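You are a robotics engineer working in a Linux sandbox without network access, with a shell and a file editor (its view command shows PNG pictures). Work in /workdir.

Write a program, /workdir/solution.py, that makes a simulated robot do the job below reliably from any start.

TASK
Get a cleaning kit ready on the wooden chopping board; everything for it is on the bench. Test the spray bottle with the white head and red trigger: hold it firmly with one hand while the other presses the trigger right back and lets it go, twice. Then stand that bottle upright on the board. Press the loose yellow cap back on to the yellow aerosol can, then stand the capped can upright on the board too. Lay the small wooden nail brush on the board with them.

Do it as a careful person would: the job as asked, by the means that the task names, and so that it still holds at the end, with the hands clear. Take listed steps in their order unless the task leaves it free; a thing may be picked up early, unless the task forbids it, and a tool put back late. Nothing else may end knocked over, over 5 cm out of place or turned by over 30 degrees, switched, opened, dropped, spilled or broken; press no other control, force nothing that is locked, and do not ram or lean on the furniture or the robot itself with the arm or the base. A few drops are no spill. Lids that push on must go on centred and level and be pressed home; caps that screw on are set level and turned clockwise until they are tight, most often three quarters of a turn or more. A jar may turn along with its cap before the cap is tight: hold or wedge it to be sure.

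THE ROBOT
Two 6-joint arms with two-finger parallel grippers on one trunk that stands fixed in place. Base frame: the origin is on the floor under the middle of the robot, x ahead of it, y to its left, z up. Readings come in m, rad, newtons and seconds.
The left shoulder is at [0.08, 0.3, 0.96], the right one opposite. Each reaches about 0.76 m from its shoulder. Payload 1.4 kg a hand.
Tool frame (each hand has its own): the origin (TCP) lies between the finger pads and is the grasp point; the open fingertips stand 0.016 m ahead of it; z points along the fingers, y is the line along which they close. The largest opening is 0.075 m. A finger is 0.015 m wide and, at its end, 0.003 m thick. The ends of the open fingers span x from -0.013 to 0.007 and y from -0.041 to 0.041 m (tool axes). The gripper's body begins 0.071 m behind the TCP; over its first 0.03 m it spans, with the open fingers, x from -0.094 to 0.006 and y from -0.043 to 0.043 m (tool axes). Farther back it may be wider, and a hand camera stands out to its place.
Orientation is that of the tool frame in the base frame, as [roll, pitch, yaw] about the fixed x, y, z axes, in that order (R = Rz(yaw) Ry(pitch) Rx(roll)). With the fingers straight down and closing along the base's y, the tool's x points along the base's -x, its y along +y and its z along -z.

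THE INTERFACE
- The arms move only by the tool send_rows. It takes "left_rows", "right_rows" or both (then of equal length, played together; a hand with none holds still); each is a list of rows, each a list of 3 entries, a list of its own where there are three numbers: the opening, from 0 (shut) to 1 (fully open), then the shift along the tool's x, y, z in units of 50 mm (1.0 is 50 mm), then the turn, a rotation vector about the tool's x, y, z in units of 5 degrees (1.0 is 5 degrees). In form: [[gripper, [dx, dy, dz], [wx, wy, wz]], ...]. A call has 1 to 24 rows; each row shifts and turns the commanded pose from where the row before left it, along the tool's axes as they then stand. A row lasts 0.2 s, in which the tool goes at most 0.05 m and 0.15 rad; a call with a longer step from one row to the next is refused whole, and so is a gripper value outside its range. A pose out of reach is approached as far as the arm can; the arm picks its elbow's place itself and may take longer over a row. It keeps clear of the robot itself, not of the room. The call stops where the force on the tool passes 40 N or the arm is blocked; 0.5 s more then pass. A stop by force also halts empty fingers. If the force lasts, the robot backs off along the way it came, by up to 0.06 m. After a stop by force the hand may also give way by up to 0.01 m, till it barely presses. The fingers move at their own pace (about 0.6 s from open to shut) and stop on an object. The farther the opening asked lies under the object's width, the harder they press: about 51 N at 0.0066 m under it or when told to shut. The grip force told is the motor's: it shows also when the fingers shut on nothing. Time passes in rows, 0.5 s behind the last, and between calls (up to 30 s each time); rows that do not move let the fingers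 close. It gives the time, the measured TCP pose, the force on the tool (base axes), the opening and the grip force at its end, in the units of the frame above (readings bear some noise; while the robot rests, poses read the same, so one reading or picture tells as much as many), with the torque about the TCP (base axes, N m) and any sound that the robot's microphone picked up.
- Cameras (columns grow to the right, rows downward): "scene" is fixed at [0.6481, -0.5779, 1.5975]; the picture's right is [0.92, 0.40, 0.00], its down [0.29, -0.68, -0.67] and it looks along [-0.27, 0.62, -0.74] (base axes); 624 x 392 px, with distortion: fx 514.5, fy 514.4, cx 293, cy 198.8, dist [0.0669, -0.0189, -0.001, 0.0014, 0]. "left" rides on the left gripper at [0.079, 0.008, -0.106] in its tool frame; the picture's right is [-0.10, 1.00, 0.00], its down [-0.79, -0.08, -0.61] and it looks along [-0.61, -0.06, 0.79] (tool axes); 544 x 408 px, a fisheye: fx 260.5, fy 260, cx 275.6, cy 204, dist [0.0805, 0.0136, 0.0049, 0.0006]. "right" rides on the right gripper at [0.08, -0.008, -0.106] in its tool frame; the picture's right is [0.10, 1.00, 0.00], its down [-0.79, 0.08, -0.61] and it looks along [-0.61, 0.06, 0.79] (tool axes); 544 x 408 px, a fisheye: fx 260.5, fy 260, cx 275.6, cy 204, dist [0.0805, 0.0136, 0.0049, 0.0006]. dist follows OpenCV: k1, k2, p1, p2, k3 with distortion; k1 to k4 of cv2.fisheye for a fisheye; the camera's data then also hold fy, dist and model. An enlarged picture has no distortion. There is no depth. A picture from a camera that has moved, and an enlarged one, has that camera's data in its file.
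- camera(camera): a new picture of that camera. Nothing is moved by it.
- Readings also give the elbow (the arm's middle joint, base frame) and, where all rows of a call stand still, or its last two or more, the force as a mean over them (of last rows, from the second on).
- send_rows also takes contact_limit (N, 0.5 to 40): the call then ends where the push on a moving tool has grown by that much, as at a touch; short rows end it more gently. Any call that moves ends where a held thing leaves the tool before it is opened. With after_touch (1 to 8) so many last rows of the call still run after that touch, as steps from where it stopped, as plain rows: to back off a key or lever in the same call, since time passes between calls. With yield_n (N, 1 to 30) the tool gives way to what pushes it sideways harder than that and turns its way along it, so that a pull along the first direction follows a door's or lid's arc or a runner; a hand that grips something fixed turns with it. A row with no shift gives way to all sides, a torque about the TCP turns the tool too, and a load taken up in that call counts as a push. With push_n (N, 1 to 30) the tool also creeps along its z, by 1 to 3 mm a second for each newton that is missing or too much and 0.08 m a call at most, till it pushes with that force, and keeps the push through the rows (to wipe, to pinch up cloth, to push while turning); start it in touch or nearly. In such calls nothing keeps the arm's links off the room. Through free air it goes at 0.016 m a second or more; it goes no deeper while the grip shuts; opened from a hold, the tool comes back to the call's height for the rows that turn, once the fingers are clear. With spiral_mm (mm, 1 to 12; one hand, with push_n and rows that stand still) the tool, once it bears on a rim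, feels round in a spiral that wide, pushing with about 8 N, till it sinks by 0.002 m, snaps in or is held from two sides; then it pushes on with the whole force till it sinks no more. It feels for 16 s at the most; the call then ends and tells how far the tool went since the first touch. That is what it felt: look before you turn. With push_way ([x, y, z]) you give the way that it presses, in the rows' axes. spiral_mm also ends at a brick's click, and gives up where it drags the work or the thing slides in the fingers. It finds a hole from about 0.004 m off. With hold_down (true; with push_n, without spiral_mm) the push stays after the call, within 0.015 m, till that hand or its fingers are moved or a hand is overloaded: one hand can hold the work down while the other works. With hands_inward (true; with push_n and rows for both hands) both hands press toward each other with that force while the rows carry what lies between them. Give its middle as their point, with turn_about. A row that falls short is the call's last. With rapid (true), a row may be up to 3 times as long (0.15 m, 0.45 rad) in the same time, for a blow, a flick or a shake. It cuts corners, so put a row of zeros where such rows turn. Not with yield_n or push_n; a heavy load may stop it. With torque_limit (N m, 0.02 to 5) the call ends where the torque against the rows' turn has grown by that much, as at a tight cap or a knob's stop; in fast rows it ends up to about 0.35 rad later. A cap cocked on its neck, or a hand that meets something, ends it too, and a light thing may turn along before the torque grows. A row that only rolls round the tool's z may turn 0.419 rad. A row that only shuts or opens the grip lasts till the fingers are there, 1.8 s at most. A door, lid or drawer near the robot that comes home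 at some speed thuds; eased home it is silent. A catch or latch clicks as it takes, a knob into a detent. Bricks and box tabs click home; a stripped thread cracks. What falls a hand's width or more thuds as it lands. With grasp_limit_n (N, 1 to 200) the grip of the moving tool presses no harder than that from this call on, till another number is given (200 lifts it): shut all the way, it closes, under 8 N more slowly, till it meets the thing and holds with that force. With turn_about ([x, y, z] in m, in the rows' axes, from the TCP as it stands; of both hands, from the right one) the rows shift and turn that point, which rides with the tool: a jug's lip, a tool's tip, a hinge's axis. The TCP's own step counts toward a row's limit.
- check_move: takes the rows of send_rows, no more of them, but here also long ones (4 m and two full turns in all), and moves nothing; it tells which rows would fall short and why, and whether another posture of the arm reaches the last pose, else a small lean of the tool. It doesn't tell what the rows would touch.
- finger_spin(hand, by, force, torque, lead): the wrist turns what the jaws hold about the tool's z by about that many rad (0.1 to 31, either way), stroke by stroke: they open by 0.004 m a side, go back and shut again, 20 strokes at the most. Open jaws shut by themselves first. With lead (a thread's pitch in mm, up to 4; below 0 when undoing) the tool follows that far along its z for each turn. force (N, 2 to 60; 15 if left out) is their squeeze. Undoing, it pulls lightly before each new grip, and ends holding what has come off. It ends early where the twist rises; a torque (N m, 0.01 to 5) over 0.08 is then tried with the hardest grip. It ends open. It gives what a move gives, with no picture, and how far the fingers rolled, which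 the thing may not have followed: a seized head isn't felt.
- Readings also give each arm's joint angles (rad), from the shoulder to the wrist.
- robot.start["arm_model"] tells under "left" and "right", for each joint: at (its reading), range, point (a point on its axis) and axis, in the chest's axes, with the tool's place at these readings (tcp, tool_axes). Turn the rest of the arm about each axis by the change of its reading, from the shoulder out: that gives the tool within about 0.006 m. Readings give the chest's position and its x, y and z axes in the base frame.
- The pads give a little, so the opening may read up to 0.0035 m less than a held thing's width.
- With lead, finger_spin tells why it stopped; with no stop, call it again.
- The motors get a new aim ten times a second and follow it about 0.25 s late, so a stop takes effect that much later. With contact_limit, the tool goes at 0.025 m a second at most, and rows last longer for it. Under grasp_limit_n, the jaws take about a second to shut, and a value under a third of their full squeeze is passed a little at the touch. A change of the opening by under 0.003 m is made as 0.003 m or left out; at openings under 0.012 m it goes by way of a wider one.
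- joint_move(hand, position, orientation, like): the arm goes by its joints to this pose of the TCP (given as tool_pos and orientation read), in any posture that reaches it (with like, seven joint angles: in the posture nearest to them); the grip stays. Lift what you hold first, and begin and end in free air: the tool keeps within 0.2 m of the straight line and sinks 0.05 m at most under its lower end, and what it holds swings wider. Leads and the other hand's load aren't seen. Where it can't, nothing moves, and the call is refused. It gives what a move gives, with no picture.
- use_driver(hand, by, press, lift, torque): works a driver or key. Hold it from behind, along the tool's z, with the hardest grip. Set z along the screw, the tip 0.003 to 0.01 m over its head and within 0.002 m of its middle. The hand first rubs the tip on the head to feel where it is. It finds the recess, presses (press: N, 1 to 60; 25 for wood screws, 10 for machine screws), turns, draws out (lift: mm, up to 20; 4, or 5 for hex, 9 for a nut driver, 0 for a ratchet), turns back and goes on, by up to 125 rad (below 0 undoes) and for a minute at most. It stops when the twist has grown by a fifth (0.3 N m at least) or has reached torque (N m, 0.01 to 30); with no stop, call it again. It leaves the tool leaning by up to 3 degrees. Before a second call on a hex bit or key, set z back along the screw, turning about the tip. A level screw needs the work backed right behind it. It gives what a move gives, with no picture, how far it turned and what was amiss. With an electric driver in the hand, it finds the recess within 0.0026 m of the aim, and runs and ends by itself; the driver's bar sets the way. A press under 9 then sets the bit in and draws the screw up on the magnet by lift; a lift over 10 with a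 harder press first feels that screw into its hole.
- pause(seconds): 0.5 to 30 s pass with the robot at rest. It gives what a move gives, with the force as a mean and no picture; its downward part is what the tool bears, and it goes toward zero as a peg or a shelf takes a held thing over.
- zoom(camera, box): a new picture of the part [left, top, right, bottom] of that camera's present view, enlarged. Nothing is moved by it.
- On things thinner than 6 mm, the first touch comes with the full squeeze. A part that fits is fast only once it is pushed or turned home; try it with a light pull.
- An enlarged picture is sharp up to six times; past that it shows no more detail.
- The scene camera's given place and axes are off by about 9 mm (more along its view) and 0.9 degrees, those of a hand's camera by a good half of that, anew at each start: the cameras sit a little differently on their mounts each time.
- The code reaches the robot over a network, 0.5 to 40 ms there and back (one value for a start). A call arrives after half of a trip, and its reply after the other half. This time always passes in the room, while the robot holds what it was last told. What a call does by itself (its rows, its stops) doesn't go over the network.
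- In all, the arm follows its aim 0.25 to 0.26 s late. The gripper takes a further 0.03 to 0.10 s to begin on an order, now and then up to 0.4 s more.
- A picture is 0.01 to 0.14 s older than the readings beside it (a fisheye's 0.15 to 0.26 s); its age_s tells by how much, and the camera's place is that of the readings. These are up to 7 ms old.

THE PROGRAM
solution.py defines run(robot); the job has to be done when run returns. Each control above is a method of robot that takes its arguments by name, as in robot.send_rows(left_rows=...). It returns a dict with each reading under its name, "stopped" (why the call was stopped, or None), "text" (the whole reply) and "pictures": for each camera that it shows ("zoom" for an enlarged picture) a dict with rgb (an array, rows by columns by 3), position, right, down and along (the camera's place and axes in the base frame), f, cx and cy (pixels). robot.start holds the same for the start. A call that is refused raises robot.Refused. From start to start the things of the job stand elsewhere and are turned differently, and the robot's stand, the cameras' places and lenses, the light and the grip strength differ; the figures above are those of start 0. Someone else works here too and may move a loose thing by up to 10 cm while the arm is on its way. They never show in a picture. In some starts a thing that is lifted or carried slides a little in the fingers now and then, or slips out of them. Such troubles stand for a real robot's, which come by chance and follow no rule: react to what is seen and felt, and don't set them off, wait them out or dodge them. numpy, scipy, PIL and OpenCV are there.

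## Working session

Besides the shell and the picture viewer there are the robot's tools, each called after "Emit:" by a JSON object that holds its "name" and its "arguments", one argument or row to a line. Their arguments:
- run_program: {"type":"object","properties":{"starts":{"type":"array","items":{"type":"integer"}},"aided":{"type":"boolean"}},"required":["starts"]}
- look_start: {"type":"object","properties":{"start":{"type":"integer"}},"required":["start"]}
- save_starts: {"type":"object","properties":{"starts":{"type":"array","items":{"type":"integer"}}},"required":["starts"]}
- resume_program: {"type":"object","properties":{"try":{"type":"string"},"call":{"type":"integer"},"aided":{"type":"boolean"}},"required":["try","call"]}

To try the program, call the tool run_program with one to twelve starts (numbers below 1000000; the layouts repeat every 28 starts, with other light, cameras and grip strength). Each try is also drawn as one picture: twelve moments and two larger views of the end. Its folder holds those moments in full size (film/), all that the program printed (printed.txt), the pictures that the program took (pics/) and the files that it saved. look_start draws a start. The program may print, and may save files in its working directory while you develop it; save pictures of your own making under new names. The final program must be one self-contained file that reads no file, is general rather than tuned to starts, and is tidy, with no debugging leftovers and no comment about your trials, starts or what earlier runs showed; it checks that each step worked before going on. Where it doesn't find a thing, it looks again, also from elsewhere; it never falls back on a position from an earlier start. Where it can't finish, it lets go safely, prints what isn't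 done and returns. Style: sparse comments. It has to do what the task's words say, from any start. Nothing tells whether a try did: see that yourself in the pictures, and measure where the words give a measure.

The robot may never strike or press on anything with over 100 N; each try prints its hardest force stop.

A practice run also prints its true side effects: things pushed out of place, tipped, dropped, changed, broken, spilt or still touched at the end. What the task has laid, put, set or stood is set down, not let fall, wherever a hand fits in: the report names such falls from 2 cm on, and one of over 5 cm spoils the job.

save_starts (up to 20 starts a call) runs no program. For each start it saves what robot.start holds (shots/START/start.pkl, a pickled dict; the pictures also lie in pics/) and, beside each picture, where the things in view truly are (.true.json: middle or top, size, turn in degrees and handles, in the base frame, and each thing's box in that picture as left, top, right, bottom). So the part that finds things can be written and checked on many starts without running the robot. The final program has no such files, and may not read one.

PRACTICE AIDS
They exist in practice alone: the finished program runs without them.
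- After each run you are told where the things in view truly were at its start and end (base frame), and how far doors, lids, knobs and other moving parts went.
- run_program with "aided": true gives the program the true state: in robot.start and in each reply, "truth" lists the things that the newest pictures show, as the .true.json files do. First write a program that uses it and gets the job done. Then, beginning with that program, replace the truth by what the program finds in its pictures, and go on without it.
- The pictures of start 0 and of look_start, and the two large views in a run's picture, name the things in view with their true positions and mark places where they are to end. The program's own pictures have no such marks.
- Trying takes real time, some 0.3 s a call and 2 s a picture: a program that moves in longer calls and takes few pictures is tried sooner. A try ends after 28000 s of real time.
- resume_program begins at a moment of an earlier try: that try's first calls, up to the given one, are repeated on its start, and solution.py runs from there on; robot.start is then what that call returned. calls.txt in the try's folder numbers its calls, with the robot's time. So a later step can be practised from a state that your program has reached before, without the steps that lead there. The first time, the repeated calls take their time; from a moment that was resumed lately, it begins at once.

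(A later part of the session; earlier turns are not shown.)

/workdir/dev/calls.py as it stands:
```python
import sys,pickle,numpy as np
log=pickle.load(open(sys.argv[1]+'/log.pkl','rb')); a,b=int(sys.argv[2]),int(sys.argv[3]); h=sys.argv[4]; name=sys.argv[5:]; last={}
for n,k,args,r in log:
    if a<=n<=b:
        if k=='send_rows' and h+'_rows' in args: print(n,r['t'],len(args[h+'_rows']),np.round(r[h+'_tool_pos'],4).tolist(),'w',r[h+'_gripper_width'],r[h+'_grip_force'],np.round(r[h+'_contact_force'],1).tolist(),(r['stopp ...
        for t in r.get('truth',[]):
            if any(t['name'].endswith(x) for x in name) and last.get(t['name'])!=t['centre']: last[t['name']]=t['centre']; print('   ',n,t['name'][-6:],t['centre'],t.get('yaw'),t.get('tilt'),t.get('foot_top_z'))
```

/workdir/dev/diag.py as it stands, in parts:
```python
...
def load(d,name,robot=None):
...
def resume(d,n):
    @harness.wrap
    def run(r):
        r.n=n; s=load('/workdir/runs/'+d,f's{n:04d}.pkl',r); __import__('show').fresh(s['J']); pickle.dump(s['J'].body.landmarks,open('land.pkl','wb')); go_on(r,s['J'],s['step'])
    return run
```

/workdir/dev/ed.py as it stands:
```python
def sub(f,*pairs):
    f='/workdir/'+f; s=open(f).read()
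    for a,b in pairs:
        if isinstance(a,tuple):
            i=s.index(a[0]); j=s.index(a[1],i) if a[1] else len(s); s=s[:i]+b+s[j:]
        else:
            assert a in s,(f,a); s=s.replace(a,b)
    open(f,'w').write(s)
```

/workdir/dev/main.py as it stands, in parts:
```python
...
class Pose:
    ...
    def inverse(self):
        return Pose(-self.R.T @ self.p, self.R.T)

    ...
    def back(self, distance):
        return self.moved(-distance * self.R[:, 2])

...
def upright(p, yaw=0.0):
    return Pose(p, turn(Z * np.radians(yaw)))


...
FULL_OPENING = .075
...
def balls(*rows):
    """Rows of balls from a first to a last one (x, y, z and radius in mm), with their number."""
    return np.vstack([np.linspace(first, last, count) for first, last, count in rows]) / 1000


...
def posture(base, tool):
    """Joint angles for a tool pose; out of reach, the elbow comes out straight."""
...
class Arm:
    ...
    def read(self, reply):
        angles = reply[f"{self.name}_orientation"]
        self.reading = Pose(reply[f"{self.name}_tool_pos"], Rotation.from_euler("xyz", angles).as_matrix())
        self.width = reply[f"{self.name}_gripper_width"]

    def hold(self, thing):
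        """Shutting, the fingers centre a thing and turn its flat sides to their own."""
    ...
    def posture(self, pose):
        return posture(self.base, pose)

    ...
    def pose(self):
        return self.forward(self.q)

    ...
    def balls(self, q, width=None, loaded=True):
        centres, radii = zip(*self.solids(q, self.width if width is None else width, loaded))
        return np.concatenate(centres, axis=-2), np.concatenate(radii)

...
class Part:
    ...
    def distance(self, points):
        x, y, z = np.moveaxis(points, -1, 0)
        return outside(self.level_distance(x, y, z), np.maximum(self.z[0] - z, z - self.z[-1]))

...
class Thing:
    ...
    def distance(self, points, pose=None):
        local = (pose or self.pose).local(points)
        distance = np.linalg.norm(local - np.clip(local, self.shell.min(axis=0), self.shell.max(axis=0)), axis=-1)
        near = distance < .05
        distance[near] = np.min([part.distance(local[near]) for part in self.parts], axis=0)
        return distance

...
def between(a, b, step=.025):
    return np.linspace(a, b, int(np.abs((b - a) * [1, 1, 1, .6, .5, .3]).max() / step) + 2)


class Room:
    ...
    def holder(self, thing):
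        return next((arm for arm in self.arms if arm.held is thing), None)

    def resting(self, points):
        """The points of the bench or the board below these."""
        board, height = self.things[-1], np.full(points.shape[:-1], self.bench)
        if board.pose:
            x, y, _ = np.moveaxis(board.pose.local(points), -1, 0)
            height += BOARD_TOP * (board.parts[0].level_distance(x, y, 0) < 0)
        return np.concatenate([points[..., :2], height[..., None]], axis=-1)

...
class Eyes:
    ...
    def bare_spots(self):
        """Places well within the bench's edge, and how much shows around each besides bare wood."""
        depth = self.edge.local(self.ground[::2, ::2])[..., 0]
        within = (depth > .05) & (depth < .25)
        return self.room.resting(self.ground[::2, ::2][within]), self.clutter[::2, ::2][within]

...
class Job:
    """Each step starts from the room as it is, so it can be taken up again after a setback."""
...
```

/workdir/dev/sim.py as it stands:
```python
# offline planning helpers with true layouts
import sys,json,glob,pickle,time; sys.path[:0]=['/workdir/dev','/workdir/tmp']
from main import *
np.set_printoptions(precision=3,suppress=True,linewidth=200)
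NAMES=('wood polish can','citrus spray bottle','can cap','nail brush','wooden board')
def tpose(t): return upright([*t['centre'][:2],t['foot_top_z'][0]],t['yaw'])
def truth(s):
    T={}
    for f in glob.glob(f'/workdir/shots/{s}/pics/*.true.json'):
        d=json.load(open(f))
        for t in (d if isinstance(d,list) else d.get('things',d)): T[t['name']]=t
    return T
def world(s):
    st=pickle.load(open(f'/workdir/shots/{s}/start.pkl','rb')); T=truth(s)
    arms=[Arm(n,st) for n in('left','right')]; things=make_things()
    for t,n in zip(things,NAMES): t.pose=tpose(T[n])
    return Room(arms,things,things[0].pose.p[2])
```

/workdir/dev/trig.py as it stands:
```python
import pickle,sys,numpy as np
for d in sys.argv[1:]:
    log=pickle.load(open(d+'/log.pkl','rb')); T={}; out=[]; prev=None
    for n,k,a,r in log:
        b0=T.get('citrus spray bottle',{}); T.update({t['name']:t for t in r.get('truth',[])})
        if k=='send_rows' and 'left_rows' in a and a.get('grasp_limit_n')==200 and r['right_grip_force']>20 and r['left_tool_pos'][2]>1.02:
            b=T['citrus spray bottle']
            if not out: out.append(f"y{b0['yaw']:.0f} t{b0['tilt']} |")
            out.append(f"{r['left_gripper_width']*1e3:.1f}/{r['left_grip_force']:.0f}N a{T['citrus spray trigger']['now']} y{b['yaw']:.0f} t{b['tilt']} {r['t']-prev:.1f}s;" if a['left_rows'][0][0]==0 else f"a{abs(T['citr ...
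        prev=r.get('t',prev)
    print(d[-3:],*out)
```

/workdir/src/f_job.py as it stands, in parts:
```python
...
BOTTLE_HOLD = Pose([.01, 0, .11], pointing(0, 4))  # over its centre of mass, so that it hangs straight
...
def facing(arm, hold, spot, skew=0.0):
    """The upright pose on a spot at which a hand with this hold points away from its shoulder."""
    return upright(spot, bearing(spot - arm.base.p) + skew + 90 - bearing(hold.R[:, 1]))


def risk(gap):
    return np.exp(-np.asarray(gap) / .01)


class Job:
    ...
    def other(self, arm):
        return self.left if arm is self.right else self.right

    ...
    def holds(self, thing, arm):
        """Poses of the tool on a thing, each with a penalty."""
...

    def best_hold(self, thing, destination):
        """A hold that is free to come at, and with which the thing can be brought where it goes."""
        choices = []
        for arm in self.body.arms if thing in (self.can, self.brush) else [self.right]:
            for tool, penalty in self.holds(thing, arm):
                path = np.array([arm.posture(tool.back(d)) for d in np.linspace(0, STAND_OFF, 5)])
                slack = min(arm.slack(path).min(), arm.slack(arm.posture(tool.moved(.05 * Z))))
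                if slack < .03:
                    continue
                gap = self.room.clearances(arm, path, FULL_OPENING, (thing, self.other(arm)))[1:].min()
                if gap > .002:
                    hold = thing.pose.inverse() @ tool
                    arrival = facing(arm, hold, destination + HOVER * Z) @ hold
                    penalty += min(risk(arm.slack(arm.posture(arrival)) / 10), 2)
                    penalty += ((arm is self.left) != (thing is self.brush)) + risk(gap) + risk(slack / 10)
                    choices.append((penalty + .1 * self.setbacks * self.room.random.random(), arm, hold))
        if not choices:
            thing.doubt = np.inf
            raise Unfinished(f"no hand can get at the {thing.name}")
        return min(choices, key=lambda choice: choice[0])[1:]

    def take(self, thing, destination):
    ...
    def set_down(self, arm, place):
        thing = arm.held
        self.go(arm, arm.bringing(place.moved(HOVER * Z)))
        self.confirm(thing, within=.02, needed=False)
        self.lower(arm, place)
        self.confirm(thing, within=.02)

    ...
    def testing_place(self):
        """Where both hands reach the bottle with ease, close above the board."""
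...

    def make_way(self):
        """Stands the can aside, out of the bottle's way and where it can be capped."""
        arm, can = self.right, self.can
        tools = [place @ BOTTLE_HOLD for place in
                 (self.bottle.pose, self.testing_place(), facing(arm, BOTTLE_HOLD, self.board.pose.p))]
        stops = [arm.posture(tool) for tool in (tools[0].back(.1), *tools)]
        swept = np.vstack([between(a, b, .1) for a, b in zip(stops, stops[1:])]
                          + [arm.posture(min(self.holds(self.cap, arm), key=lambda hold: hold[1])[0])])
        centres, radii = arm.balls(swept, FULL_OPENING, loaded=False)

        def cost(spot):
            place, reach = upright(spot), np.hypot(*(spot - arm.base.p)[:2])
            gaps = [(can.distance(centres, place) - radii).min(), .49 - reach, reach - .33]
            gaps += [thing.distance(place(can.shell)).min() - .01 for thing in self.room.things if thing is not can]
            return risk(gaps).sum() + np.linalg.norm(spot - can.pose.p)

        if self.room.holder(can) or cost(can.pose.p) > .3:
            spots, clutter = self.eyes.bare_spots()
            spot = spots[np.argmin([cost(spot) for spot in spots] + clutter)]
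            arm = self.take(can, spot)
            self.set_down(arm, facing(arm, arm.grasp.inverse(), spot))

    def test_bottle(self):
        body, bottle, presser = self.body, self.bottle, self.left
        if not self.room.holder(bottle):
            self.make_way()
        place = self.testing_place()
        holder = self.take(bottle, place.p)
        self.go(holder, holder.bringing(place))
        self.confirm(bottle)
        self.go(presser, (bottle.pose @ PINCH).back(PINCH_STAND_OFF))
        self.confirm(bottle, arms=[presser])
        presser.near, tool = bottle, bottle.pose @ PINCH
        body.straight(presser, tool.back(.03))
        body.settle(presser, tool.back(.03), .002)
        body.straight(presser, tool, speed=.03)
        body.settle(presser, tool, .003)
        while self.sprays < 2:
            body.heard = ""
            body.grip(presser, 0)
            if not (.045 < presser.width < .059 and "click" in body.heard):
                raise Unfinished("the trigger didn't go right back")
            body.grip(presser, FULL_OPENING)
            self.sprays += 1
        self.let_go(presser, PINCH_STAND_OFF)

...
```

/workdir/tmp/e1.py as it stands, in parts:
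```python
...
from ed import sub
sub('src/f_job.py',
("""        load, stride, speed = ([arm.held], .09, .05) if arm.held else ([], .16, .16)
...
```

```bash
cd /workdir; dev/py dev/calls.py runs/046_start135 102 112 right "spray bottle" | cut -c1-130; for d in runs/046_*; do grep -A0 "test_bottle: | SPRAY BOTTLE\*" $d/out.txt | tail -1 | cut -c1-90; done; grep -h "set_down<put" runs/046_*/out.txt | cut -c1-100
```

```text
    102 bottle [0.611, -0.121, 0.956] 1.0 0 [0.857, 1.056]
103 100.7 4 [0.6226, -0.1237, 0.9676] w 0.0507 30.7 [-3.8, -0.9, 0.6] 
104 101.8 3 [0.6229, -0.1236, 0.9688] w 0.0507 30.0 [-1.0, -0.3, -1.8] 
105 102.7 2 [0.623, -0.1231, 0.976] w 0.0507 30.0 [0.3, -1.4, -5.6] 
    105 bottle [0.611, -0.121, 0.963] 1.0 2 [0.862, 1.064]
106 104.7 2 [0.6286, -0.1218, 1.0097] w 0.0354 30.1 [-0.3, -0.1, -1.0] stopped in row 2 (right hand):
    106 bottle [0.601, -0.12, 0.957] 0.0 0 [0.857, 1.057]
107 105.8 3 [0.6286, -0.1218, 1.0097] w 0.0354 30.7 [-0.2, -0.1, -0.5] 
108 107.3 4 [0.6286, -0.1216, 1.0097] w 0.075 0.1 [-0.3, -0.8, -0.9] 
    108 bottle [0.601, -0.121, 0.956] 0.0 0 [0.857, 1.056]
109 109.4 8 [0.5539, -0.1234, 1.0127] w 0.075 0.1 [5.2, 0.9, -0.3] 
111 113.9 14 [0.3371, -0.2682, 1.1299] w 0.075 0.1 [0.8, 1.4, -1.3] 
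  141 test_bottle: | SPRAY BOTTLE* s0.69 n172 d2.2 m4 e[4 -1 -1] y1 tilt 0/1  (can 0.48/30
  150 test_bottle: | SPRAY BOTTLE* s0.66 n175 d2.3 m2 e[3 0 -4] y0 tilt 1/1  (can 0.55/122
  147 test_bottle: | SPRAY BOTTLE* s0.70 n185 d2.4 m2 e[-0 -0 1] y1 tilt 1/1  (can 0.48/26
  166 test_bottle: | SPRAY BOTTLE* s0.64 n179 d2.3 m1 e[1 -1 0] y1 tilt 0/1  (can 0.00/0 c
  138 test_bottle: | SPRAY BOTTLE* s0.68 n182 d2.3 m3 e[1 -1 -2] y1 tilt 2/3  (can 0.66/13
  169 set_down<put_on_board: | SPRAY BOTTLE* s0.67 n372 d1.6 m4 e[1 2 -2] y0 tilt 2/2  (can 0.43/60 
  179 set_down<put_on_board: | SPRAY BOTTLE s0.71 n557 d1.4 m2 e[1 2 -1] y-0  (can 0.00/0 cap 0.34/8
  171 set_down<put_on_board: | SPRAY BOTTLE* s0.56 n424 d1.6 m3 e[4 -3 0] y1 tilt 3/2  (can 0.51/91 
  181 set_down<put_on_board: | SPRAY BOTTLE s0.64 n562 d1.4 m3 e[5 -0 -3] y1  (can 0.45/91 cap 0.54/
  168 go<set_down<put_on_board: | SPRAY BOTTLE* s0.68 n431 d1.5 m3 e[2 -0 -0] y1 tilt 2/1  (can 0.57
  176 set_down<put_on_board: | SPRAY BOTTLE* s0.58 n418 d1.6 m4 e[2 -3 3] y1 tilt 2/2  (can 0.56/104
  186 set_down<put_on_board: | SPRAY BOTTLE s0.74 n559 d1.4 m1 e[1 0 -0] y0  (can 0.51/95 cap 0.64/3
  193 set_down<put_on_board: | SPRAY BOTTLE* s0.65 n376 d1.6 m2 e[0 -0 -1] y-1 tilt 1/1  (can 0.54/9
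  203 set_down<put_on_board: | SPRAY BOTTLE s0.72 n555 d1.4 m1 e[-0 1 -1] y0  (can 0.46/36 cap 0.55/
  162 go<set_down<put_on_board: | SPRAY BOTTLE* s0.61 n424 d1.5 m3 e[3 -1 -3] y0 tilt 1/0  (can 0.48
  170 set_down<put_on_board: | SPRAY BOTTLE* s0.57 n409 d1.6 m4 e[4 -4 -1] y2 tilt 2/2  (can 0.48/12
  180 set_down<put_on_board: | SPRAY BOTTLE s0.66 n572 d1.4 m3 e[4 -1 -2] y1  (can 0.51/112 cap 0.65
```

```bash
cd /workdir; cat > tmp/e.py <<'E'
import sys; sys.path.insert(0,'dev')
from ed import sub
sub('src/f_job.py',(".045 < presser.width < .059",".047 < presser.width < .055"))
E
python3 tmp/e.py; dev/py - <<'E'
# how things were moved by the other person in the logged runs
import pickle,glob,numpy as np,collections
N=('citrus spray bottle','wood polish can','can cap','nail brush','wooden board'); runs=0
for f in sorted(glob.glob('/workdir/runs/0[12346]*/log.pkl')):
    try: log=pickle.load(open(f,'rb'))
    except Exception: continue
    if len(log)<250: continue
    runs+=1; last={}; 
    for n,k,a,r in log:
        for t in r.get('truth',[]):
            if t['name'] in N:
                c=np.array(t['centre']); p=last.get(t['name']); last[t['name']]=(c,t['yaw'],n)
                if p and np.linalg.norm(c-p[0])>.02 and abs(c[2]-p[0][2])<.002 and 'left_tool_pos' in r and min(np.linalg.norm(np.array(r[h+'_tool_pos'])-c)+(r[h+'_grip_force']<3) for h in('left','right'))>.1:
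                    print(f[14:26],n,t['name'][-6:],((c-p[0])[:2]*1e3).round(),t['yaw']-p[1])
print(runs)
E
cat dev/fk; ls dev
```

```text
018_start59/ 231  brush [54. 15.] 2.0
018_start65/ 213 bottle [-6. 38.] -5.0
018_start65/ 213  board [-5. 40.] -5.0
018_start65/ 232 bottle [-17.  32.] -8.0
018_start65/ 232  brush [ 1. 34.] 8.0
018_start65/ 232  board [-16.  34.] -8.0
018_start65/ 250 an cap [  1. -24.] 1.0
021_start72/ 266  brush [-15.  45.] -3.0
021_start74/ 243  brush [-33. -74.] -9.0
021_start79/ 263  brush [79. 11.] 1.0
022_start101 52 an cap [  0. -59.] 3.0
022_start101 56 an cap [ -22. -148.] 0.0
022_start102 50 an cap [ 20. -74.] 22.0
022_start102 54 an cap [ 17. -47.] 44.0
022_start102 91 an cap [  2. -37.] -4.0
022_start102 96 sh can [  9. -18.] 1.0
022_start104 50 an cap [ -3. -64.] -21.0
022_start104 54 an cap [-34. -87.] -46.0
022_start109 51 an cap [  6. -73.] 4.0
022_start109 82 an cap [  9. -65.] 19.0
022_start109 88 an cap [ 10. -43.] 43.0
022_start82/ 50 an cap [ 18. -43.] 20.0
022_start82/ 54 an cap [ 32. -62.] 66.0
022_start82/ 78 an cap [ 10. -19.] -3.0
022_start85/ 51 an cap [-17. -42.] -13.0
022_start85/ 60 an cap [-11. -21.] -29.0
022_start86/ 50 an cap [  2. -29.] -5.0
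022_start86/ 54 an cap [ -19. -113.] -22.0
022_start86/ 74 an cap [-41. -87.] -53.0
022_start86/ 79 an cap [-17. -14.] 333.0
022_start87/ 52 an cap [ 17. -61.] 12.0
022_start87/ 56 an cap [ 26. -63.] 49.0
022_start89/ 50 an cap [ 16. -49.] 6.0
022_start89/ 54 an cap [  37. -104.] 58.0
022_start89/ 82 sh can [ 36. -56.] -180.0
022_start89/ 82 an cap [  3. -21.] -2.0
028_start120 434  brush [53. 19.] 0.0
028_start120 439  brush [33. 13.] -1.0
028_start77/ 312  brush [81. 29.] -6.0
031_start132 344  brush [ 30. -84.] -4.0
031_start140 327  brush [30. 49.] -1.0
73
#!/bin/bash
cd /workdir; dev/py -c "import main"; export OMP_NUM_THREADS=1 OPENBLAS_NUM_THREADS=1; dev/py dev/fake.py $1 'range(14,28)' > tmp/o0 2>&1 & dev/py dev/fake.py $1 'range(14)'; wait; cat tmp/o0
__pycache__
ba.py
build.sh
calls.py
capstat.py
data.py
diag.py
ed.py
evalcap.py
evalsurvey.py
evaltrack.py
evaltrack2.py
exp.py
fade.py
fake.py
fk
harness.py
holdtest.py
lib.py
loop.py
lost.py
lost2.py
main.py
pd.py
py
search.py
shape.py
show.py
sim.py
slips.py
sol_diag.py
sol_stub.py
stub.py
track.py
trig.py
two
viz.py
zs.py
```

```bash
cd /workdir; grep -B2 -A1 "Trying" runs/031_start131/out.txt runs/031_start134/out.txt -h | cut -c1-170; cat runs/025_start120/printed.txt; sed -n 1,60p dev/fake.py | cut -c1-220
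```

```text
  187 take<seat_cap<cap_can: | CAP s0.81 n56 d2.4 m1 e[-3 -0 -1]  (can 0.00/0 tle 0.65/278 ush 0.00/0 ard 0.67/50)
  194 take<seat_cap<cap_can: | CAP* s0.82 n74 d1.9 m7 e[-2 -1 -1] tilt 1/2  (can 0.47/60 tle 0.70/592 ush 0.00/0 ard 0.84/122)
Trying again: the cap has moved.
  200 go<seat_cap<cap_can: | CAP* s0.88 n81 d1.7 m1 e[-2 -1 -1] tilt 1/2  (can 0.64/227 tle 0.68/380 ush 0.00/0 ard 0.72/64)
--
  248 take<put_on_board: | CAN s0.51 n123 d1.7 m1 e[0 1 -2]  (tle 0.00/0 ush 0.00/0 ard 0.00/0)
  255 take<put_on_board: | CAN* s0.83 n196 d2.0 m43 e[-1 -0 -1] tilt 2/2  (tle 0.67/246 ush 0.00/0 ard 0.48/16)
Trying again: the can has moved.
  266 take<put_on_board: | CAN s0.88 n387 d1.9 m2 e[-1 0 -2]  (tle 0.69/247 ush 0.00/0 ard 0.51/18)
--
  304 go<set_down<put_on_board: | CAN* s0.68 n199 d2.0 m1 e[-1 1 -1] tilt 1/0  (tle 0.68/478 ush 0.70/59 ard 0.87/203)
  312 go<set_down<put_on_board: | CAN* s0.73 n180 d1.9 m34 e[0 1 -1] tilt 2/2  (tle 0.64/538 ush 0.69/59 ard 0.86/181)
Trying again: the can has moved.
  323 take<put_on_board: | CAN s0.87 n412 d1.5 m1 e[1 -0 -2]  (tle 0.67/501 ush 0.59/48 ard 0.65/182)
--
  44 take<make_way<test_bottle: | CAN s0.61 n103 d1.9 m1 e[2 2 -2]  (tle 0.70/164 cap 0.00/0 ush 0.41/11 ard 0.80/88)
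  51 take<make_way<test_bottle: | CAN* s0.67 n245 d1.8 m45 e[2 2 -1] tilt 1/1  (tle 0.56/459 cap 0.59/36 ush 0.57/21 ard 0.82/181)
Trying again: the can has moved.
  61 take<make_way<test_bottle: | CAN s0.62 n442 d1.7 m3 e[1 2 -2]  (tle 0.56/427 cap 0.62/37 ush 0.29/34 ard 0.80/220)
Trying again: the can has moved.
Trying again: the nail brush slipped out of the fingers.
Trying again: the nail brush isn't seen well.
Trying again: the nail brush isn't seen well.
Trying again: the nail brush isn't seen well.
The cleaning kit is ready on the board.
# kinematic dry run of the job on the saved layouts
from sim import *
import main,io,contextlib,traceback
class Fake:
    def __init__(s,k):
        s.start=pickle.load(open(f'/workdir/shots/{k}/start.pkl','rb')); s.truth=truth(k); s.n=0; s.rows=0; s.looks=0
class FB(Body):
    def send(s,aims,rest=0,**o):
        for a,ps in aims.items():
            s.robot.rows+=len(ps)+rest+2.5
            if ps: a.command=ps[-1]
            q=a.aimed
            if a.load>=0:
                for i in range(15): q=a.aimed-a.lean(q)
                a.reading=a.aim_for(q)
            near=a.held or min(s.J.room.things[:-1],key=lambda t:t.distance(a.pose.p[None])[0])
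            a.width=.075*a.opening if a.opening else near.width
            if a.held:
                a.check_hold(); s.top[a.held.name]=max([s.top.get(a.held.name,0)]+[round((a.forward(posture(a.given_base,p)-a.lean(a.q))@a.grasp).p[2]-s.J.room.bench,2) for p in ps if len(ps)>6])
        s.heard+='click'+('snap' if a.load<-10 else '')
class FE(Eyes):
    def survey(s):
        for t,n in zip(s.room.things,NAMES): t.pose=tpose(s.body.robot.truth[n]); t.doubt=0
        b=s.room.things[1].pose; s.room.bench=b.p[2]; s.edge=b@Pose(-.158*X); s.ground=level_grid([.25,-.7],[.95,.7],b.p[2]); L=b.local(s.ground)
        s.clutter=gaussian_filter(1.*((L[...,1]<-.28)&(abs(L[...,0]+.015)<.012)),5); s.body.landmarks=1; s.b=b
        if MOVE:
            rng=np.random.default_rng(s.body.robot.k+100*MOVE); t=s.room.things[MOVE%5]
            for _ in range(200):
                a=rng.uniform(0,7); p=t.pose.moved(rng.uniform(.05,.1)*np.array([np.cos(a),np.sin(a),0]),Z*rng.normal(0,.2))
                if s.edge.local(p(t.shell) if not t.flat else p.p-[.07,0,0])[...,0].min()>0.005 and min(min(o.distance(p(t.shell)).min(),t.distance(o.pose(o.shell),p).min()) for o in s.room.things if o is not t)>.015 and
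    def observe(s,*ts,arms=None):
        s.body.robot.looks+=1
        for t in ts: t.doubt=0
        return []
main.FRICTION=FRICTION*1e-3; main.Eyes=FE; main.Body=FB
MOVE=int(sys.argv[1])
_r=Room.route
def route(s,arm,goal,*a,**k):
    p=_r(s,arm,goal,*a,**k)
    if p is None and len(sys.argv)>3:
        q=arm.posture(goal); print('  noway',arm.name,arm.held and arm.held.name,'from',arm.pose.p,'to',goal.p,'dip',round(np.degrees(np.arcsin(-goal.R[2,2]))),q,round(arm.slack(q),3),'\n    ',s.clearances(arm,np.array([
    if p is not None and not (arm.side>0 and sys._getframe(2).f_code.co_name=="test_bottle"):
        b,r=arm.balls(p); z=b[...,2]-r-s.bench; i=np.unravel_index(z.argmin(),z.shape)
        if z.min()<.012 and len(sys.argv)>3: print('low',arm.name,i,b[i],z.min(),p[i[0]],J.eyes.edge.local(b[i])[0],file=sys.stderr)
        c=s.clearances(arm,p); c=c+(c[:,:1]<.003)*(c>=c[:,:1]-.002); GAP.append((round(1e3*c.min()),sys._getframe(2).f_code.co_name,arm.name,int(c.min(axis=1).argmin()),int(c.min(axis=0).argmin()),len(p)))
    return p
GAP=[]
Room.route=route
for k in eval(sys.argv[2]):
    r=Fake(k); r.k=k; J=Job(r); J.body.J=J; J.body.top={}; t=time.time(); o=io.StringIO(); res='ok'; park=None
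    try:
        with contextlib.redirect_stdout(o):
            for name,step in J.steps():
                J.persist(step)
                if 'test' in name: park=J.eyes.b.local(J.can.pose.p)[:2]
    except Unfinished as e: res=f'FAIL {name}: {e} '+str([(f.name,f.lineno) for f in traceback.extract_tb(e.__traceback__)[2:-1]])
    print(k,res,[l[14:] for l in o.getvalue().split('\n') if l][:2],park,[int(1e3*J.rim_gap(t,t.pose)) for t in(J.bottle,J.can,J.brush)],[float(v) for v in J.body.top.values()],round(r.rows*.2),'s',r.looks,round(time.tim
    if len(sys.argv)>3: print('   ',[(t.name,t.pose.p[:2].round(3).tolist(),round(t.pose.yaw)) for t in J.room.things],[tpose(r.truth[n]).p[:2].round(3).tolist() for n in NAMES])
```

```bash
cd /workdir; for m in 0 1; do echo "== $m"; timeout 280 dev/fk $m > tmp/fk$m.txt 2>&1; grep -c " ok \[\]" tmp/fk$m.txt; grep -v " ok \[\]" tmp/fk$m.txt | cut -c1-200; done
```

```text
== 0
28
== 1
26
7 FAIL test the spray bottle: no hand can get at the spray bottle [('test_bottle', 1435), ('take', 1275)] ['no hand can get at the spray bottle.', 'no hand can get at the spray bottle.'] None [-213, -
23 FAIL test the spray bottle: no hand can get at the spray bottle [('test_bottle', 1435), ('take', 1275)] ['no hand can get at the spray bottle.', 'no hand can get at the spray bottle.'] None [-165, 
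```

```bash
cd /workdir; dev/py dev/fake.py 1 '[7,23]' v 2>&1 | grep -v noway | cut -c1-330 | tail -8; timeout 500 dev/fk 2 > tmp/fk2.txt 2>&1; grep -c " ok \[\]" tmp/fk2.txt; grep -v " ok \[\]" tmp/fk2.txt | cut -c1-200
```

```text
7 FAIL test the spray bottle: no hand can get at the spray bottle [('test_bottle', 1435), ('take', 1275)] ['no hand can get at the spray bottle.', 'no hand can get at the spray bottle.'] None [-213, -348, -123] [0.03] 301 s 85 24 (16, 'take', 'right', 0, 0, 37)
    [('can', [0.53, -0.38], 154), ('spray bottle', [0.664, -0.247], 7), ('cap', [0.547, -0.259], -90), ('nail brush', [0.634, 0.283], -55), ('board', [0.606, 0.071], -90)] [[0.506, -0.168], [0.633, -0.179], [0.547, -0.259], [0.634, 0.283], [0.606, 0.071]]
23 FAIL test the spray bottle: no hand can get at the spray bottle [('test_bottle', 1435), ('take', 1275)] ['no hand can get at the spray bottle.', 'no hand can get at the spray bottle.'] None [-165, -308, -109] [0.03] 58 s 20 5 (16, 'take', 'right', 0, 0, 36)
    [('can', [0.51, -0.34], -124), ('spray bottle', [0.614, -0.174], 16), ('cap', [0.526, -0.203], -89), ('nail brush', [0.492, 0.303], 19), ('board', [0.573, 0.094], -78)] [[0.498, -0.112], [0.611, -0.121], [0.526, -0.203], [0.492, 0.303], [0.573, 0.094]]
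28
```

```bash
cd /workdir; cat > tmp/e.py <<'E'
import sys; sys.path.insert(0,'dev')
from ed import sub
sub('src/f_job.py',
('''    def best_hold(self, thing, destination):
        """A hold that is free to come at, and with which the thing can be brought where it goes."""
''','''    def free_holds(self, thing, destination):
        """Holds that are free to come at, rated also by how well they bring the thing where it goes."""
'''),
('''        if not choices:
            thing.doubt''','''        return choices

    def best_hold(self, thing, destination):
        choices = self.free_holds(thing, destination)
        if not choices:
            thing.doubt'''))
s=open('src/f_job.py').read()
a=s.index('    def make_way(self):'); b=s.index('        holder = self.take(bottle, place.p)')
s=s[:a]+'''    def make_way(self, thing):
        """Stands the can or its cap aside, out of the bottle's way and within easy reach for capping."""
        arm = self.right
        tools = [place @ BOTTLE_HOLD for place in
                 (self.bottle.pose, self.testing_place(), facing(arm, BOTTLE_HOLD, self.board.pose.p))]
        stops = [arm.posture(tool) for tool in (tools[0].back(.1), *tools)]
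        swept = [between(a, b, .1) for a, b in zip(stops, stops[1:])]
        if thing is self.can:
            swept.append(arm.posture(min(self.holds(self.cap, arm), key=lambda hold: hold[1])[0]))
        centres, radii = arm.balls(np.vstack(swept), FULL_OPENING, loaded=False)
        others, berth = [other for other in self.room.things if other is not thing], .01 if thing is self.can else .04

        def cost(spot):
            place, reach = upright(spot), np.hypot(*(spot - arm.base.p)[:2])
            gaps = [(thing.distance(centres, place) - radii).min(), .49 - reach, reach - .33]
            gaps += [other.distance(place(thing.shell)).min() - berth for other in others]
            return risk(gaps).sum() + np.linalg.norm(spot - thing.pose.p)

        if self.room.holder(thing) or cost(thing.pose.p) > .3:
            spots, clutter = self.eyes.bare_spots()
            spot = spots[np.argmin([cost(spot) for spot in spots] + clutter)]
            arm = self.take(thing, spot)
            self.set_down(arm, facing(arm, arm.grasp.inverse(), spot))

    def test_bottle(self):
        body, bottle, presser, place = self.body, self.bottle, self.left, self.testing_place()
        if self.right.held not in (bottle, self.cap):
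            self.make_way(self.can)
        if self.right.held is self.cap or not (self.right.held or self.free_holds(bottle, place.p)):
            self.make_way(self.cap)
'''+s[b:]
open('src/f_job.py','w').write(s)
E
python3 tmp/e.py; dev/py dev/fake.py 1 '[7,23]' v 2>&1 | grep -v noway | cut -c1-330 | tail -8; for m in 6 11; do timeout 280 dev/fk $m > tmp/fk$m.txt 2>&1; grep -c " ok \[\]" tmp/fk$m.txt; grep -v " ok \[\]" tmp/fk$m.txt | cut -c1-200; done
```

```text
7 ok [] [-0.103 -0.201] [21, 18, 25] [0.05, 0.25, 0.05, 0.05] 212 s 56 11 (14, 'take', 'right', 0, 38, 39)
    [('can', [0.562, -0.012], 176), ('spray bottle', [0.636, 0.06], 43), ('nail brush', [0.586, 0.16], 2), ('board', [0.606, 0.071], -90)] [[0.506, -0.168], [0.633, -0.179], [0.547, -0.259], [0.634, 0.283], [0.606, 0.071]]
23 ok [] [-0.105 -0.217] [28, 18, 27] [0.05, 0.25, 0.05, 0.05] 224 s 58 13 (14, 'take', 'right', 0, 68, 69)
    [('can', [0.548, 0.003], -84), ('spray bottle', [0.593, 0.084], 10), ('nail brush', [0.553, 0.179], 13), ('board', [0.573, 0.094], -78)] [[0.498, -0.112], [0.611, -0.121], [0.526, -0.203], [0.492, 0.303], [0.573, 0.094]]
28
28
```

```bash
cd /workdir; dev/py -c "import main"; cat > solution.py <<'E'
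import sys; sys.path.insert(0,'/workdir/dev')
import diag,main
from main import *
steps=main.Job.steps
def block(J):
    spot=J.room.resting(J.bottle.pose([-.105,0,0])); arm=J.take(J.cap,spot); J.set_down(arm,facing(arm,arm.grasp.inverse(),spot))
main.Job.steps=lambda s:[steps(s)[0],('block',lambda:block(s))]+steps(s)[1:]
run=diag.resume('031_start135',92)
E
```

```text
(no output)
```

Emit:
{"name": "resume_program", "arguments": {
  "try": "031_start135",
  "call": 92,
  "aided": true
}}

```text
start 135: the program ran to its end; ended at 407 s after 345 calls; force stops 0; side effects: citrus spray tipped; citrus spray was dropped, not set down; picture: runs/047_start135/film.png
truly, at the start (base frame, m): citrus spray bottle middle [0.611, -0.121, 0.956], turned 1.0 degrees; citrus spray trigger middle [0.595, -0.122, 1.054], turned to -0.0 degrees (shut 0.0, open 19.0); board top [0.573, 0.094, 0.879], turned -78.0 degrees; wood polish can middle [0.498, -0.112, 0.966], turned -96.0 degrees; nail brush middle [0.492, 0.303, 0.874], turned 19.0 degrees; can cap middle [0.526, -0.203, 0.877], turned -89.0 degrees; wooden board middle [0.573, 0.094, 0.868], turned -78.0 degrees; wood polish button middle [0.498, -0.112, 1.085], slid to -0.0 (shut 0.0, open 0.003); bench left drawer middle [0.64, 0.354, 0.732], slid to 0.0 (shut 0.0, open 0.32); wooden spoon middle [0.601, -0.522, 0.864], turned -89.0 degrees; spray head middle [0.622, -0.121, 0.986], turned 1.0 degrees; bench middle drawer middle [0.648, -0.096, 0.732], slid to 0.0 (shut 0.0, open 0.32); bench right drawer middle [0.655, -0.546, 0.732], slid to 0.0 (shut 0.0, open 0.32); lot card middle [0.794, -0.354, 0.857], turned -100.0 degrees; dinner plate middle [0.819, 0.232, 0.869], turned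 -89.0 degrees
truly, at the end (base frame, m): citrus spray bottle middle [0.67, 0.05, 0.909], turned 108.0 degrees; citrus spray trigger middle [0.768, 0.065, 0.913], turned to -0.0 degrees (shut 0.0, open 19.0); board top [0.573, 0.094, 0.879], turned -78.0 degrees; wood polish can middle [0.514, -0.351, 0.966], turned -124.0 degrees; nail brush middle [0.492, 0.303, 0.874], turned 19.0 degrees; wood polish button middle [0.514, -0.351, 1.085], slid to -0.0 (shut 0.0, open 0.003); can cap middle [0.507, -0.122, 0.877], turned -94.0 degrees; wooden board middle [0.573, 0.094, 0.868], turned -78.0 degrees; wooden spoon middle [0.601, -0.522, 0.864], turned -89.0 degrees
truly, parts that move: citrus spray trigger turns from 0 (shut) to 19 (open) degrees: -0 at the start, -0 to 19 on the way, -0 at the end; wood polish button slides from 0 (shut) to 3 (open) mm: -0 at the start, -0 to -0 on the way, -0 at the end; bench left drawer slides from 0 (shut) to 320 (open) mm: 0 at the start, 0 to 0 on the way, 0 at the end; bench middle drawer slides from 0 (shut) to 320 (open) mm: 0 at the start, 0 to 0 on the way, 0 at the end; bench right drawer slides from 0 (shut) to 320 (open) mm: 0 at the start, 0 to 0 on the way, 0 at the end; spray starch button slides from 0 (shut) to 3 (open) mm: -0 at the start, -0 to -0 on the way, -0 at the end
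/122 ush 0.66/128 ard 0.60/311)
      search spray bottle (inf,) False  e[-110 -2 69] y-49 tilt 0/90
GAVE UP the spray bottle can't be found
real 756
```

```bash
cd /workdir; dev/py dev/trig.py runs/047_*; grep -E "Trying|!!|GAVE|==|make_way" runs/047_*/out.txt | grep -v click | cut -c1-110
```

```text
135 y58 t1 | 51.7/54N a19.0 y62 t2 1.5s; a0.0;
== block 92 0
== test the spray bottle 125 115.7
Trying again: the spray bottle has moved.
Trying again: the spray bottle slipped out of the fingers.
Trying again: the spray bottle slipped out of the fingers.
   !! 211 ['heard: thud']
Trying again: the spray bottle can't be found.
Trying again: the spray bottle can't be found.
Trying again: the spray bottle can't be found.
Trying again: the spray bottle can't be found.
Trying again: the spray bottle can't be found.
Trying again: the spray bottle can't be found.
Trying again: the spray bottle can't be found.
Trying again: the spray bottle can't be found.
GAVE UP the spray bottle can't be found
```

```bash
cd /workdir; sed -n '/== test/,/thud/p' runs/047_start135/out.txt | cut -c1-120; dev/py dev/calls.py runs/047_start135 133 212 right "spray bottle" | cut -c1-100 | awk '$1<150 || $1>178'; dev/py dev/calls.py runs/047_start135 178 212 left | cut -c1-100
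```

```text
== test the spray bottle 125 115.7
  130 take<test_bottle: | SPRAY BOTTLE s0.75 n551 d1.5 m1 e[0 -1 -1] y-0  (can 0.43/76 cap 0.80/84 ush 0.00/0 ard 0.77/1
  133 take<test_bottle: | SPRAY BOTTLE s0.57 n188 d1.5 m1 e[-1 -0 -1] y-1  (can 0.00/0 cap 0.00/0 ush 0.00/0 ard 0.57/21
  141 take<test_bottle: | SPRAY BOTTLE* s0.68 n428 d1.9 m3 e[-0 -1 -1] y2 tilt 1/1  (can 0.60/126 cap 0.69/60 ush 0.00/0
Trying again: the spray bottle has moved.
  149 go<test_bottle: | SPRAY BOTTLE* s0.65 n441 d1.7 m1 e[1 -2 -1] y1 tilt 1/1  (can 0.65/146 cap 0.70/60 ush 0.00/0 ar
  157 go<test_bottle: | SPRAY BOTTLE* s0.62 n424 d1.6 m1 e[2 -1 -2] y-0 tilt 0/1  (can 0.64/150 cap 0.70/60 ush 0.19/11 
  165 test_bottle: | SPRAY BOTTLE* s0.65 n394 d1.5 m1 e[2 -1 -2] y0 tilt 0/1  (can 0.63/143 cap 0.65/60 ush 0.28/13 ard 
  168 go<test_bottle:  (can 0.67/162 cap 0.67/44 ush 0.30/13 ard 0.00/0)
  170 test_bottle: | SPRAY BOTTLE* s0.67 n188 d2.4 m2 e[0 -1 -0] y1 tilt 2/1  (can 0.41/102 cap 0.00/0 ush 0.00/0 ard 0.
   !! 174 ['heard: click']
Trying again: the spray bottle slipped out of the fingers.
  186 look_for_missing<recover: | SPRAY BOTTLE s0.64 n577 d1.6 m7 e[0 -0 0] y0  (can 0.57/319 cap 0.80/102 ush 0.62/74 a
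  190 go<take<test_bottle:  (can 0.63/162 tle 0.61/580 cap 0.66/62 ush 0.49/52 ard 0.82/295)
  193 go<take<test_bottle:  (can 0.61/114 tle 0.63/576 cap 0.49/62 ush 0.30/10 ard 0.79/232)
  197 take<test_bottle: | SPRAY BOTTLE s0.71 n550 d1.4 m1 e[2 -1 0] y1  (can 0.53/44 cap 0.60/51 ush 0.55/20 ard 0.83/17
  200 take<test_bottle: | SPRAY BOTTLE s0.45 n178 d1.6 m2 e[0 -1 -1] y-1  (can 0.00/0 cap 0.00/0 ush 0.17/3 ard 0.42/12)
  207 take<test_bottle: | SPRAY BOTTLE* s0.61 n432 d1.6 m3 e[4 -2 1] y-4 tilt 7/8  (can 0.58/120 cap 0.63/40 ush 0.00/0 
Trying again: the spray bottle slipped out of the fingers.
   !! 211 ['heard: thud']
    133 bottle [0.611, -0.121, 0.956] 1.0 0 [0.857, 1.056]
134 126.4 4 [0.6206, -0.1206, 0.9657] w 0.0594 30.7 [-1.6, -0.4, -0.8] 
    134 bottle [0.611, -0.122, 0.957] 7.0 0 [0.857, 1.057]
135 128.1 3 [0.6209, -0.1208, 0.9673] w 0.0574 29.0 [-1.7, -0.2, -1.0] 
136 129.0 2 [0.6198, -0.1202, 0.9711] w 0.0574 29.3 [-1.0, -0.1, -5.2] 
    136 bottle [0.609, -0.122, 0.96] 8.0 1 [0.859, 1.061]
137 129.9 2 [0.6205, -0.1199, 0.9875] w 0.0574 28.5 [-0.5, -0.6, -5.2] 
    137 bottle [0.61, -0.122, 0.976] 9.0 1 [0.876, 1.077]
138 130.6 1 [0.6205, -0.12, 0.9874] w 0.0574 28.9 [0.1, -1.0, -3.6] 
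142 132.3 2 [0.6189, -0.1138, 0.9927] w 0.0574 29.1 [0.0, -0.3, -4.2] 
    142 bottle [0.609, -0.117, 0.981] 10.0 2 [0.881, 1.082]
143 133.2 2 [0.6148, -0.1004, 1.0036] w 0.0574 29.1 [-2.6, -0.2, -5.6] 
    143 bottle [0.605, -0.104, 0.992] 14.0 2 [0.891, 1.094]
144 134.2 2 [0.6092, -0.0829, 1.0157] w 0.0574 28.9 [-1.7, 0.0, -5.3] 
    144 bottle [0.6, -0.086, 1.005] 18.0 1 [0.904, 1.105]
145 135.2 2 [0.6065, -0.0706, 1.0242] w 0.0574 28.8 [-8.3, -3.1, -4.0] 
    145 bottle [0.598, -0.074, 1.014] 22.0 1 [0.913, 1.114]
146 136.1 2 [0.605, -0.0667, 1.0232] w 0.0574 29.0 [-4.8, -2.0, -2.5] 
    146 bottle [0.597, -0.07, 1.012] 22.0 1 [0.912, 1.113]
179 164.2 4 [0.5619, 0.0552, 1.0177] w 0.075 0.1 [-2.1, -1.3, 0.2] 
    179 bottle [0.558, 0.042, 0.978] 68.0 0 [0.879, 1.078]
180 166.3 8 [0.5422, -0.0168, 1.0269] w 0.075 0.1 [5.7, 1.8, -0.8] 
182 172.9 13 [0.339, -0.2289, 1.1303] w 0.075 0.1 [2.8, 0.4, 2.3] 
188 176.5 6 [0.4405, -0.1872, 1.0828] w 0.075 0.0 [-0.2, -0.9, 0.6] 
191 178.7 6 [0.5067, -0.1078, 1.0398] w 0.075 0.1 [-0.7, -0.4, 1.7] 
194 180.8 6 [0.5105, -0.0046, 0.9957] w 0.075 0.1 [1.1, -0.8, 1.1] 
198 183.3 8 [0.5655, 0.047, 0.9938] w 0.075 0.0 [-4.0, -3.1, -0.4] 
199 184.0 1 [0.5657, 0.0461, 0.991] w 0.075 0.1 [2.5, 2.0, 3.3] 
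201 186.3 4 [0.5657, 0.0468, 0.9922] w 0.0554 29.4 [1.4, 0.9, 1.3] 
202 187.4 3 [0.5665, 0.0454, 0.9939] w 0.0553 29.2 [0.1, 0.8, -0.1] 
    202 bottle [0.558, 0.042, 0.979] 61.0 0 [0.879, 1.079]
203 188.5 2 [0.565, 0.0447, 1.0009] w 0.054 28.8 [1.5, 0.5, -3.0] 
    203 bottle [0.555, 0.04, 0.984] 59.0 5 [0.88, 1.088]
204 189.4 2 [0.5655, 0.0443, 1.0076] w 0.0536 26.2 [-5.1, -2.0, -4.2] 
    204 bottle [0.554, 0.04, 0.991] 58.0 8 [0.886, 1.097]
208 190.8 2 [0.5639, 0.0491, 1.0184] w 0.0536 26.5 [-4.3, -2.0, -1.9] 
    208 bottle [0.554, 0.045, 1.002] 60.0 5 [0.898, 1.106]
209 192.3 2 [0.5651, 0.0539, 1.0252] w 0.0512 27.6 [-5.4, -2.2, -2.2] 
    209 bottle [0.554, 0.049, 1.008] 59.0 18 [0.897, 1.119]
210 193.5 3 [0.563, 0.0527, 1.0136] w 0.0511 27.3 [-0.8, -0.6, -2.8] 
    210 bottle [0.551, 0.047, 0.997] 59.0 20 [0.885, 1.109]
211 195.0 4 [0.5641, 0.0529, 1.018] w 0.075 0.1 [-1.5, 0.0, -0.9]  heard: thud
    211 bottle [0.67, 0.05, 0.909] 108.0 90 [0.87, 0.948]
212 197.1 8 [0.5169, -0.0052, 1.0231] w 0.075 0.1 [4.3, 3.9, -0.6] 
181 169.8 15 [0.3407, 0.2297, 1.1194] w 0.0746 0.0 [-0.3, -1.4, -2.4] 
187 174.8 3 [0.3415, 0.2299, 1.1187] w 0.0746 0.1 [-1.4, -1.8, -0.8] 
```

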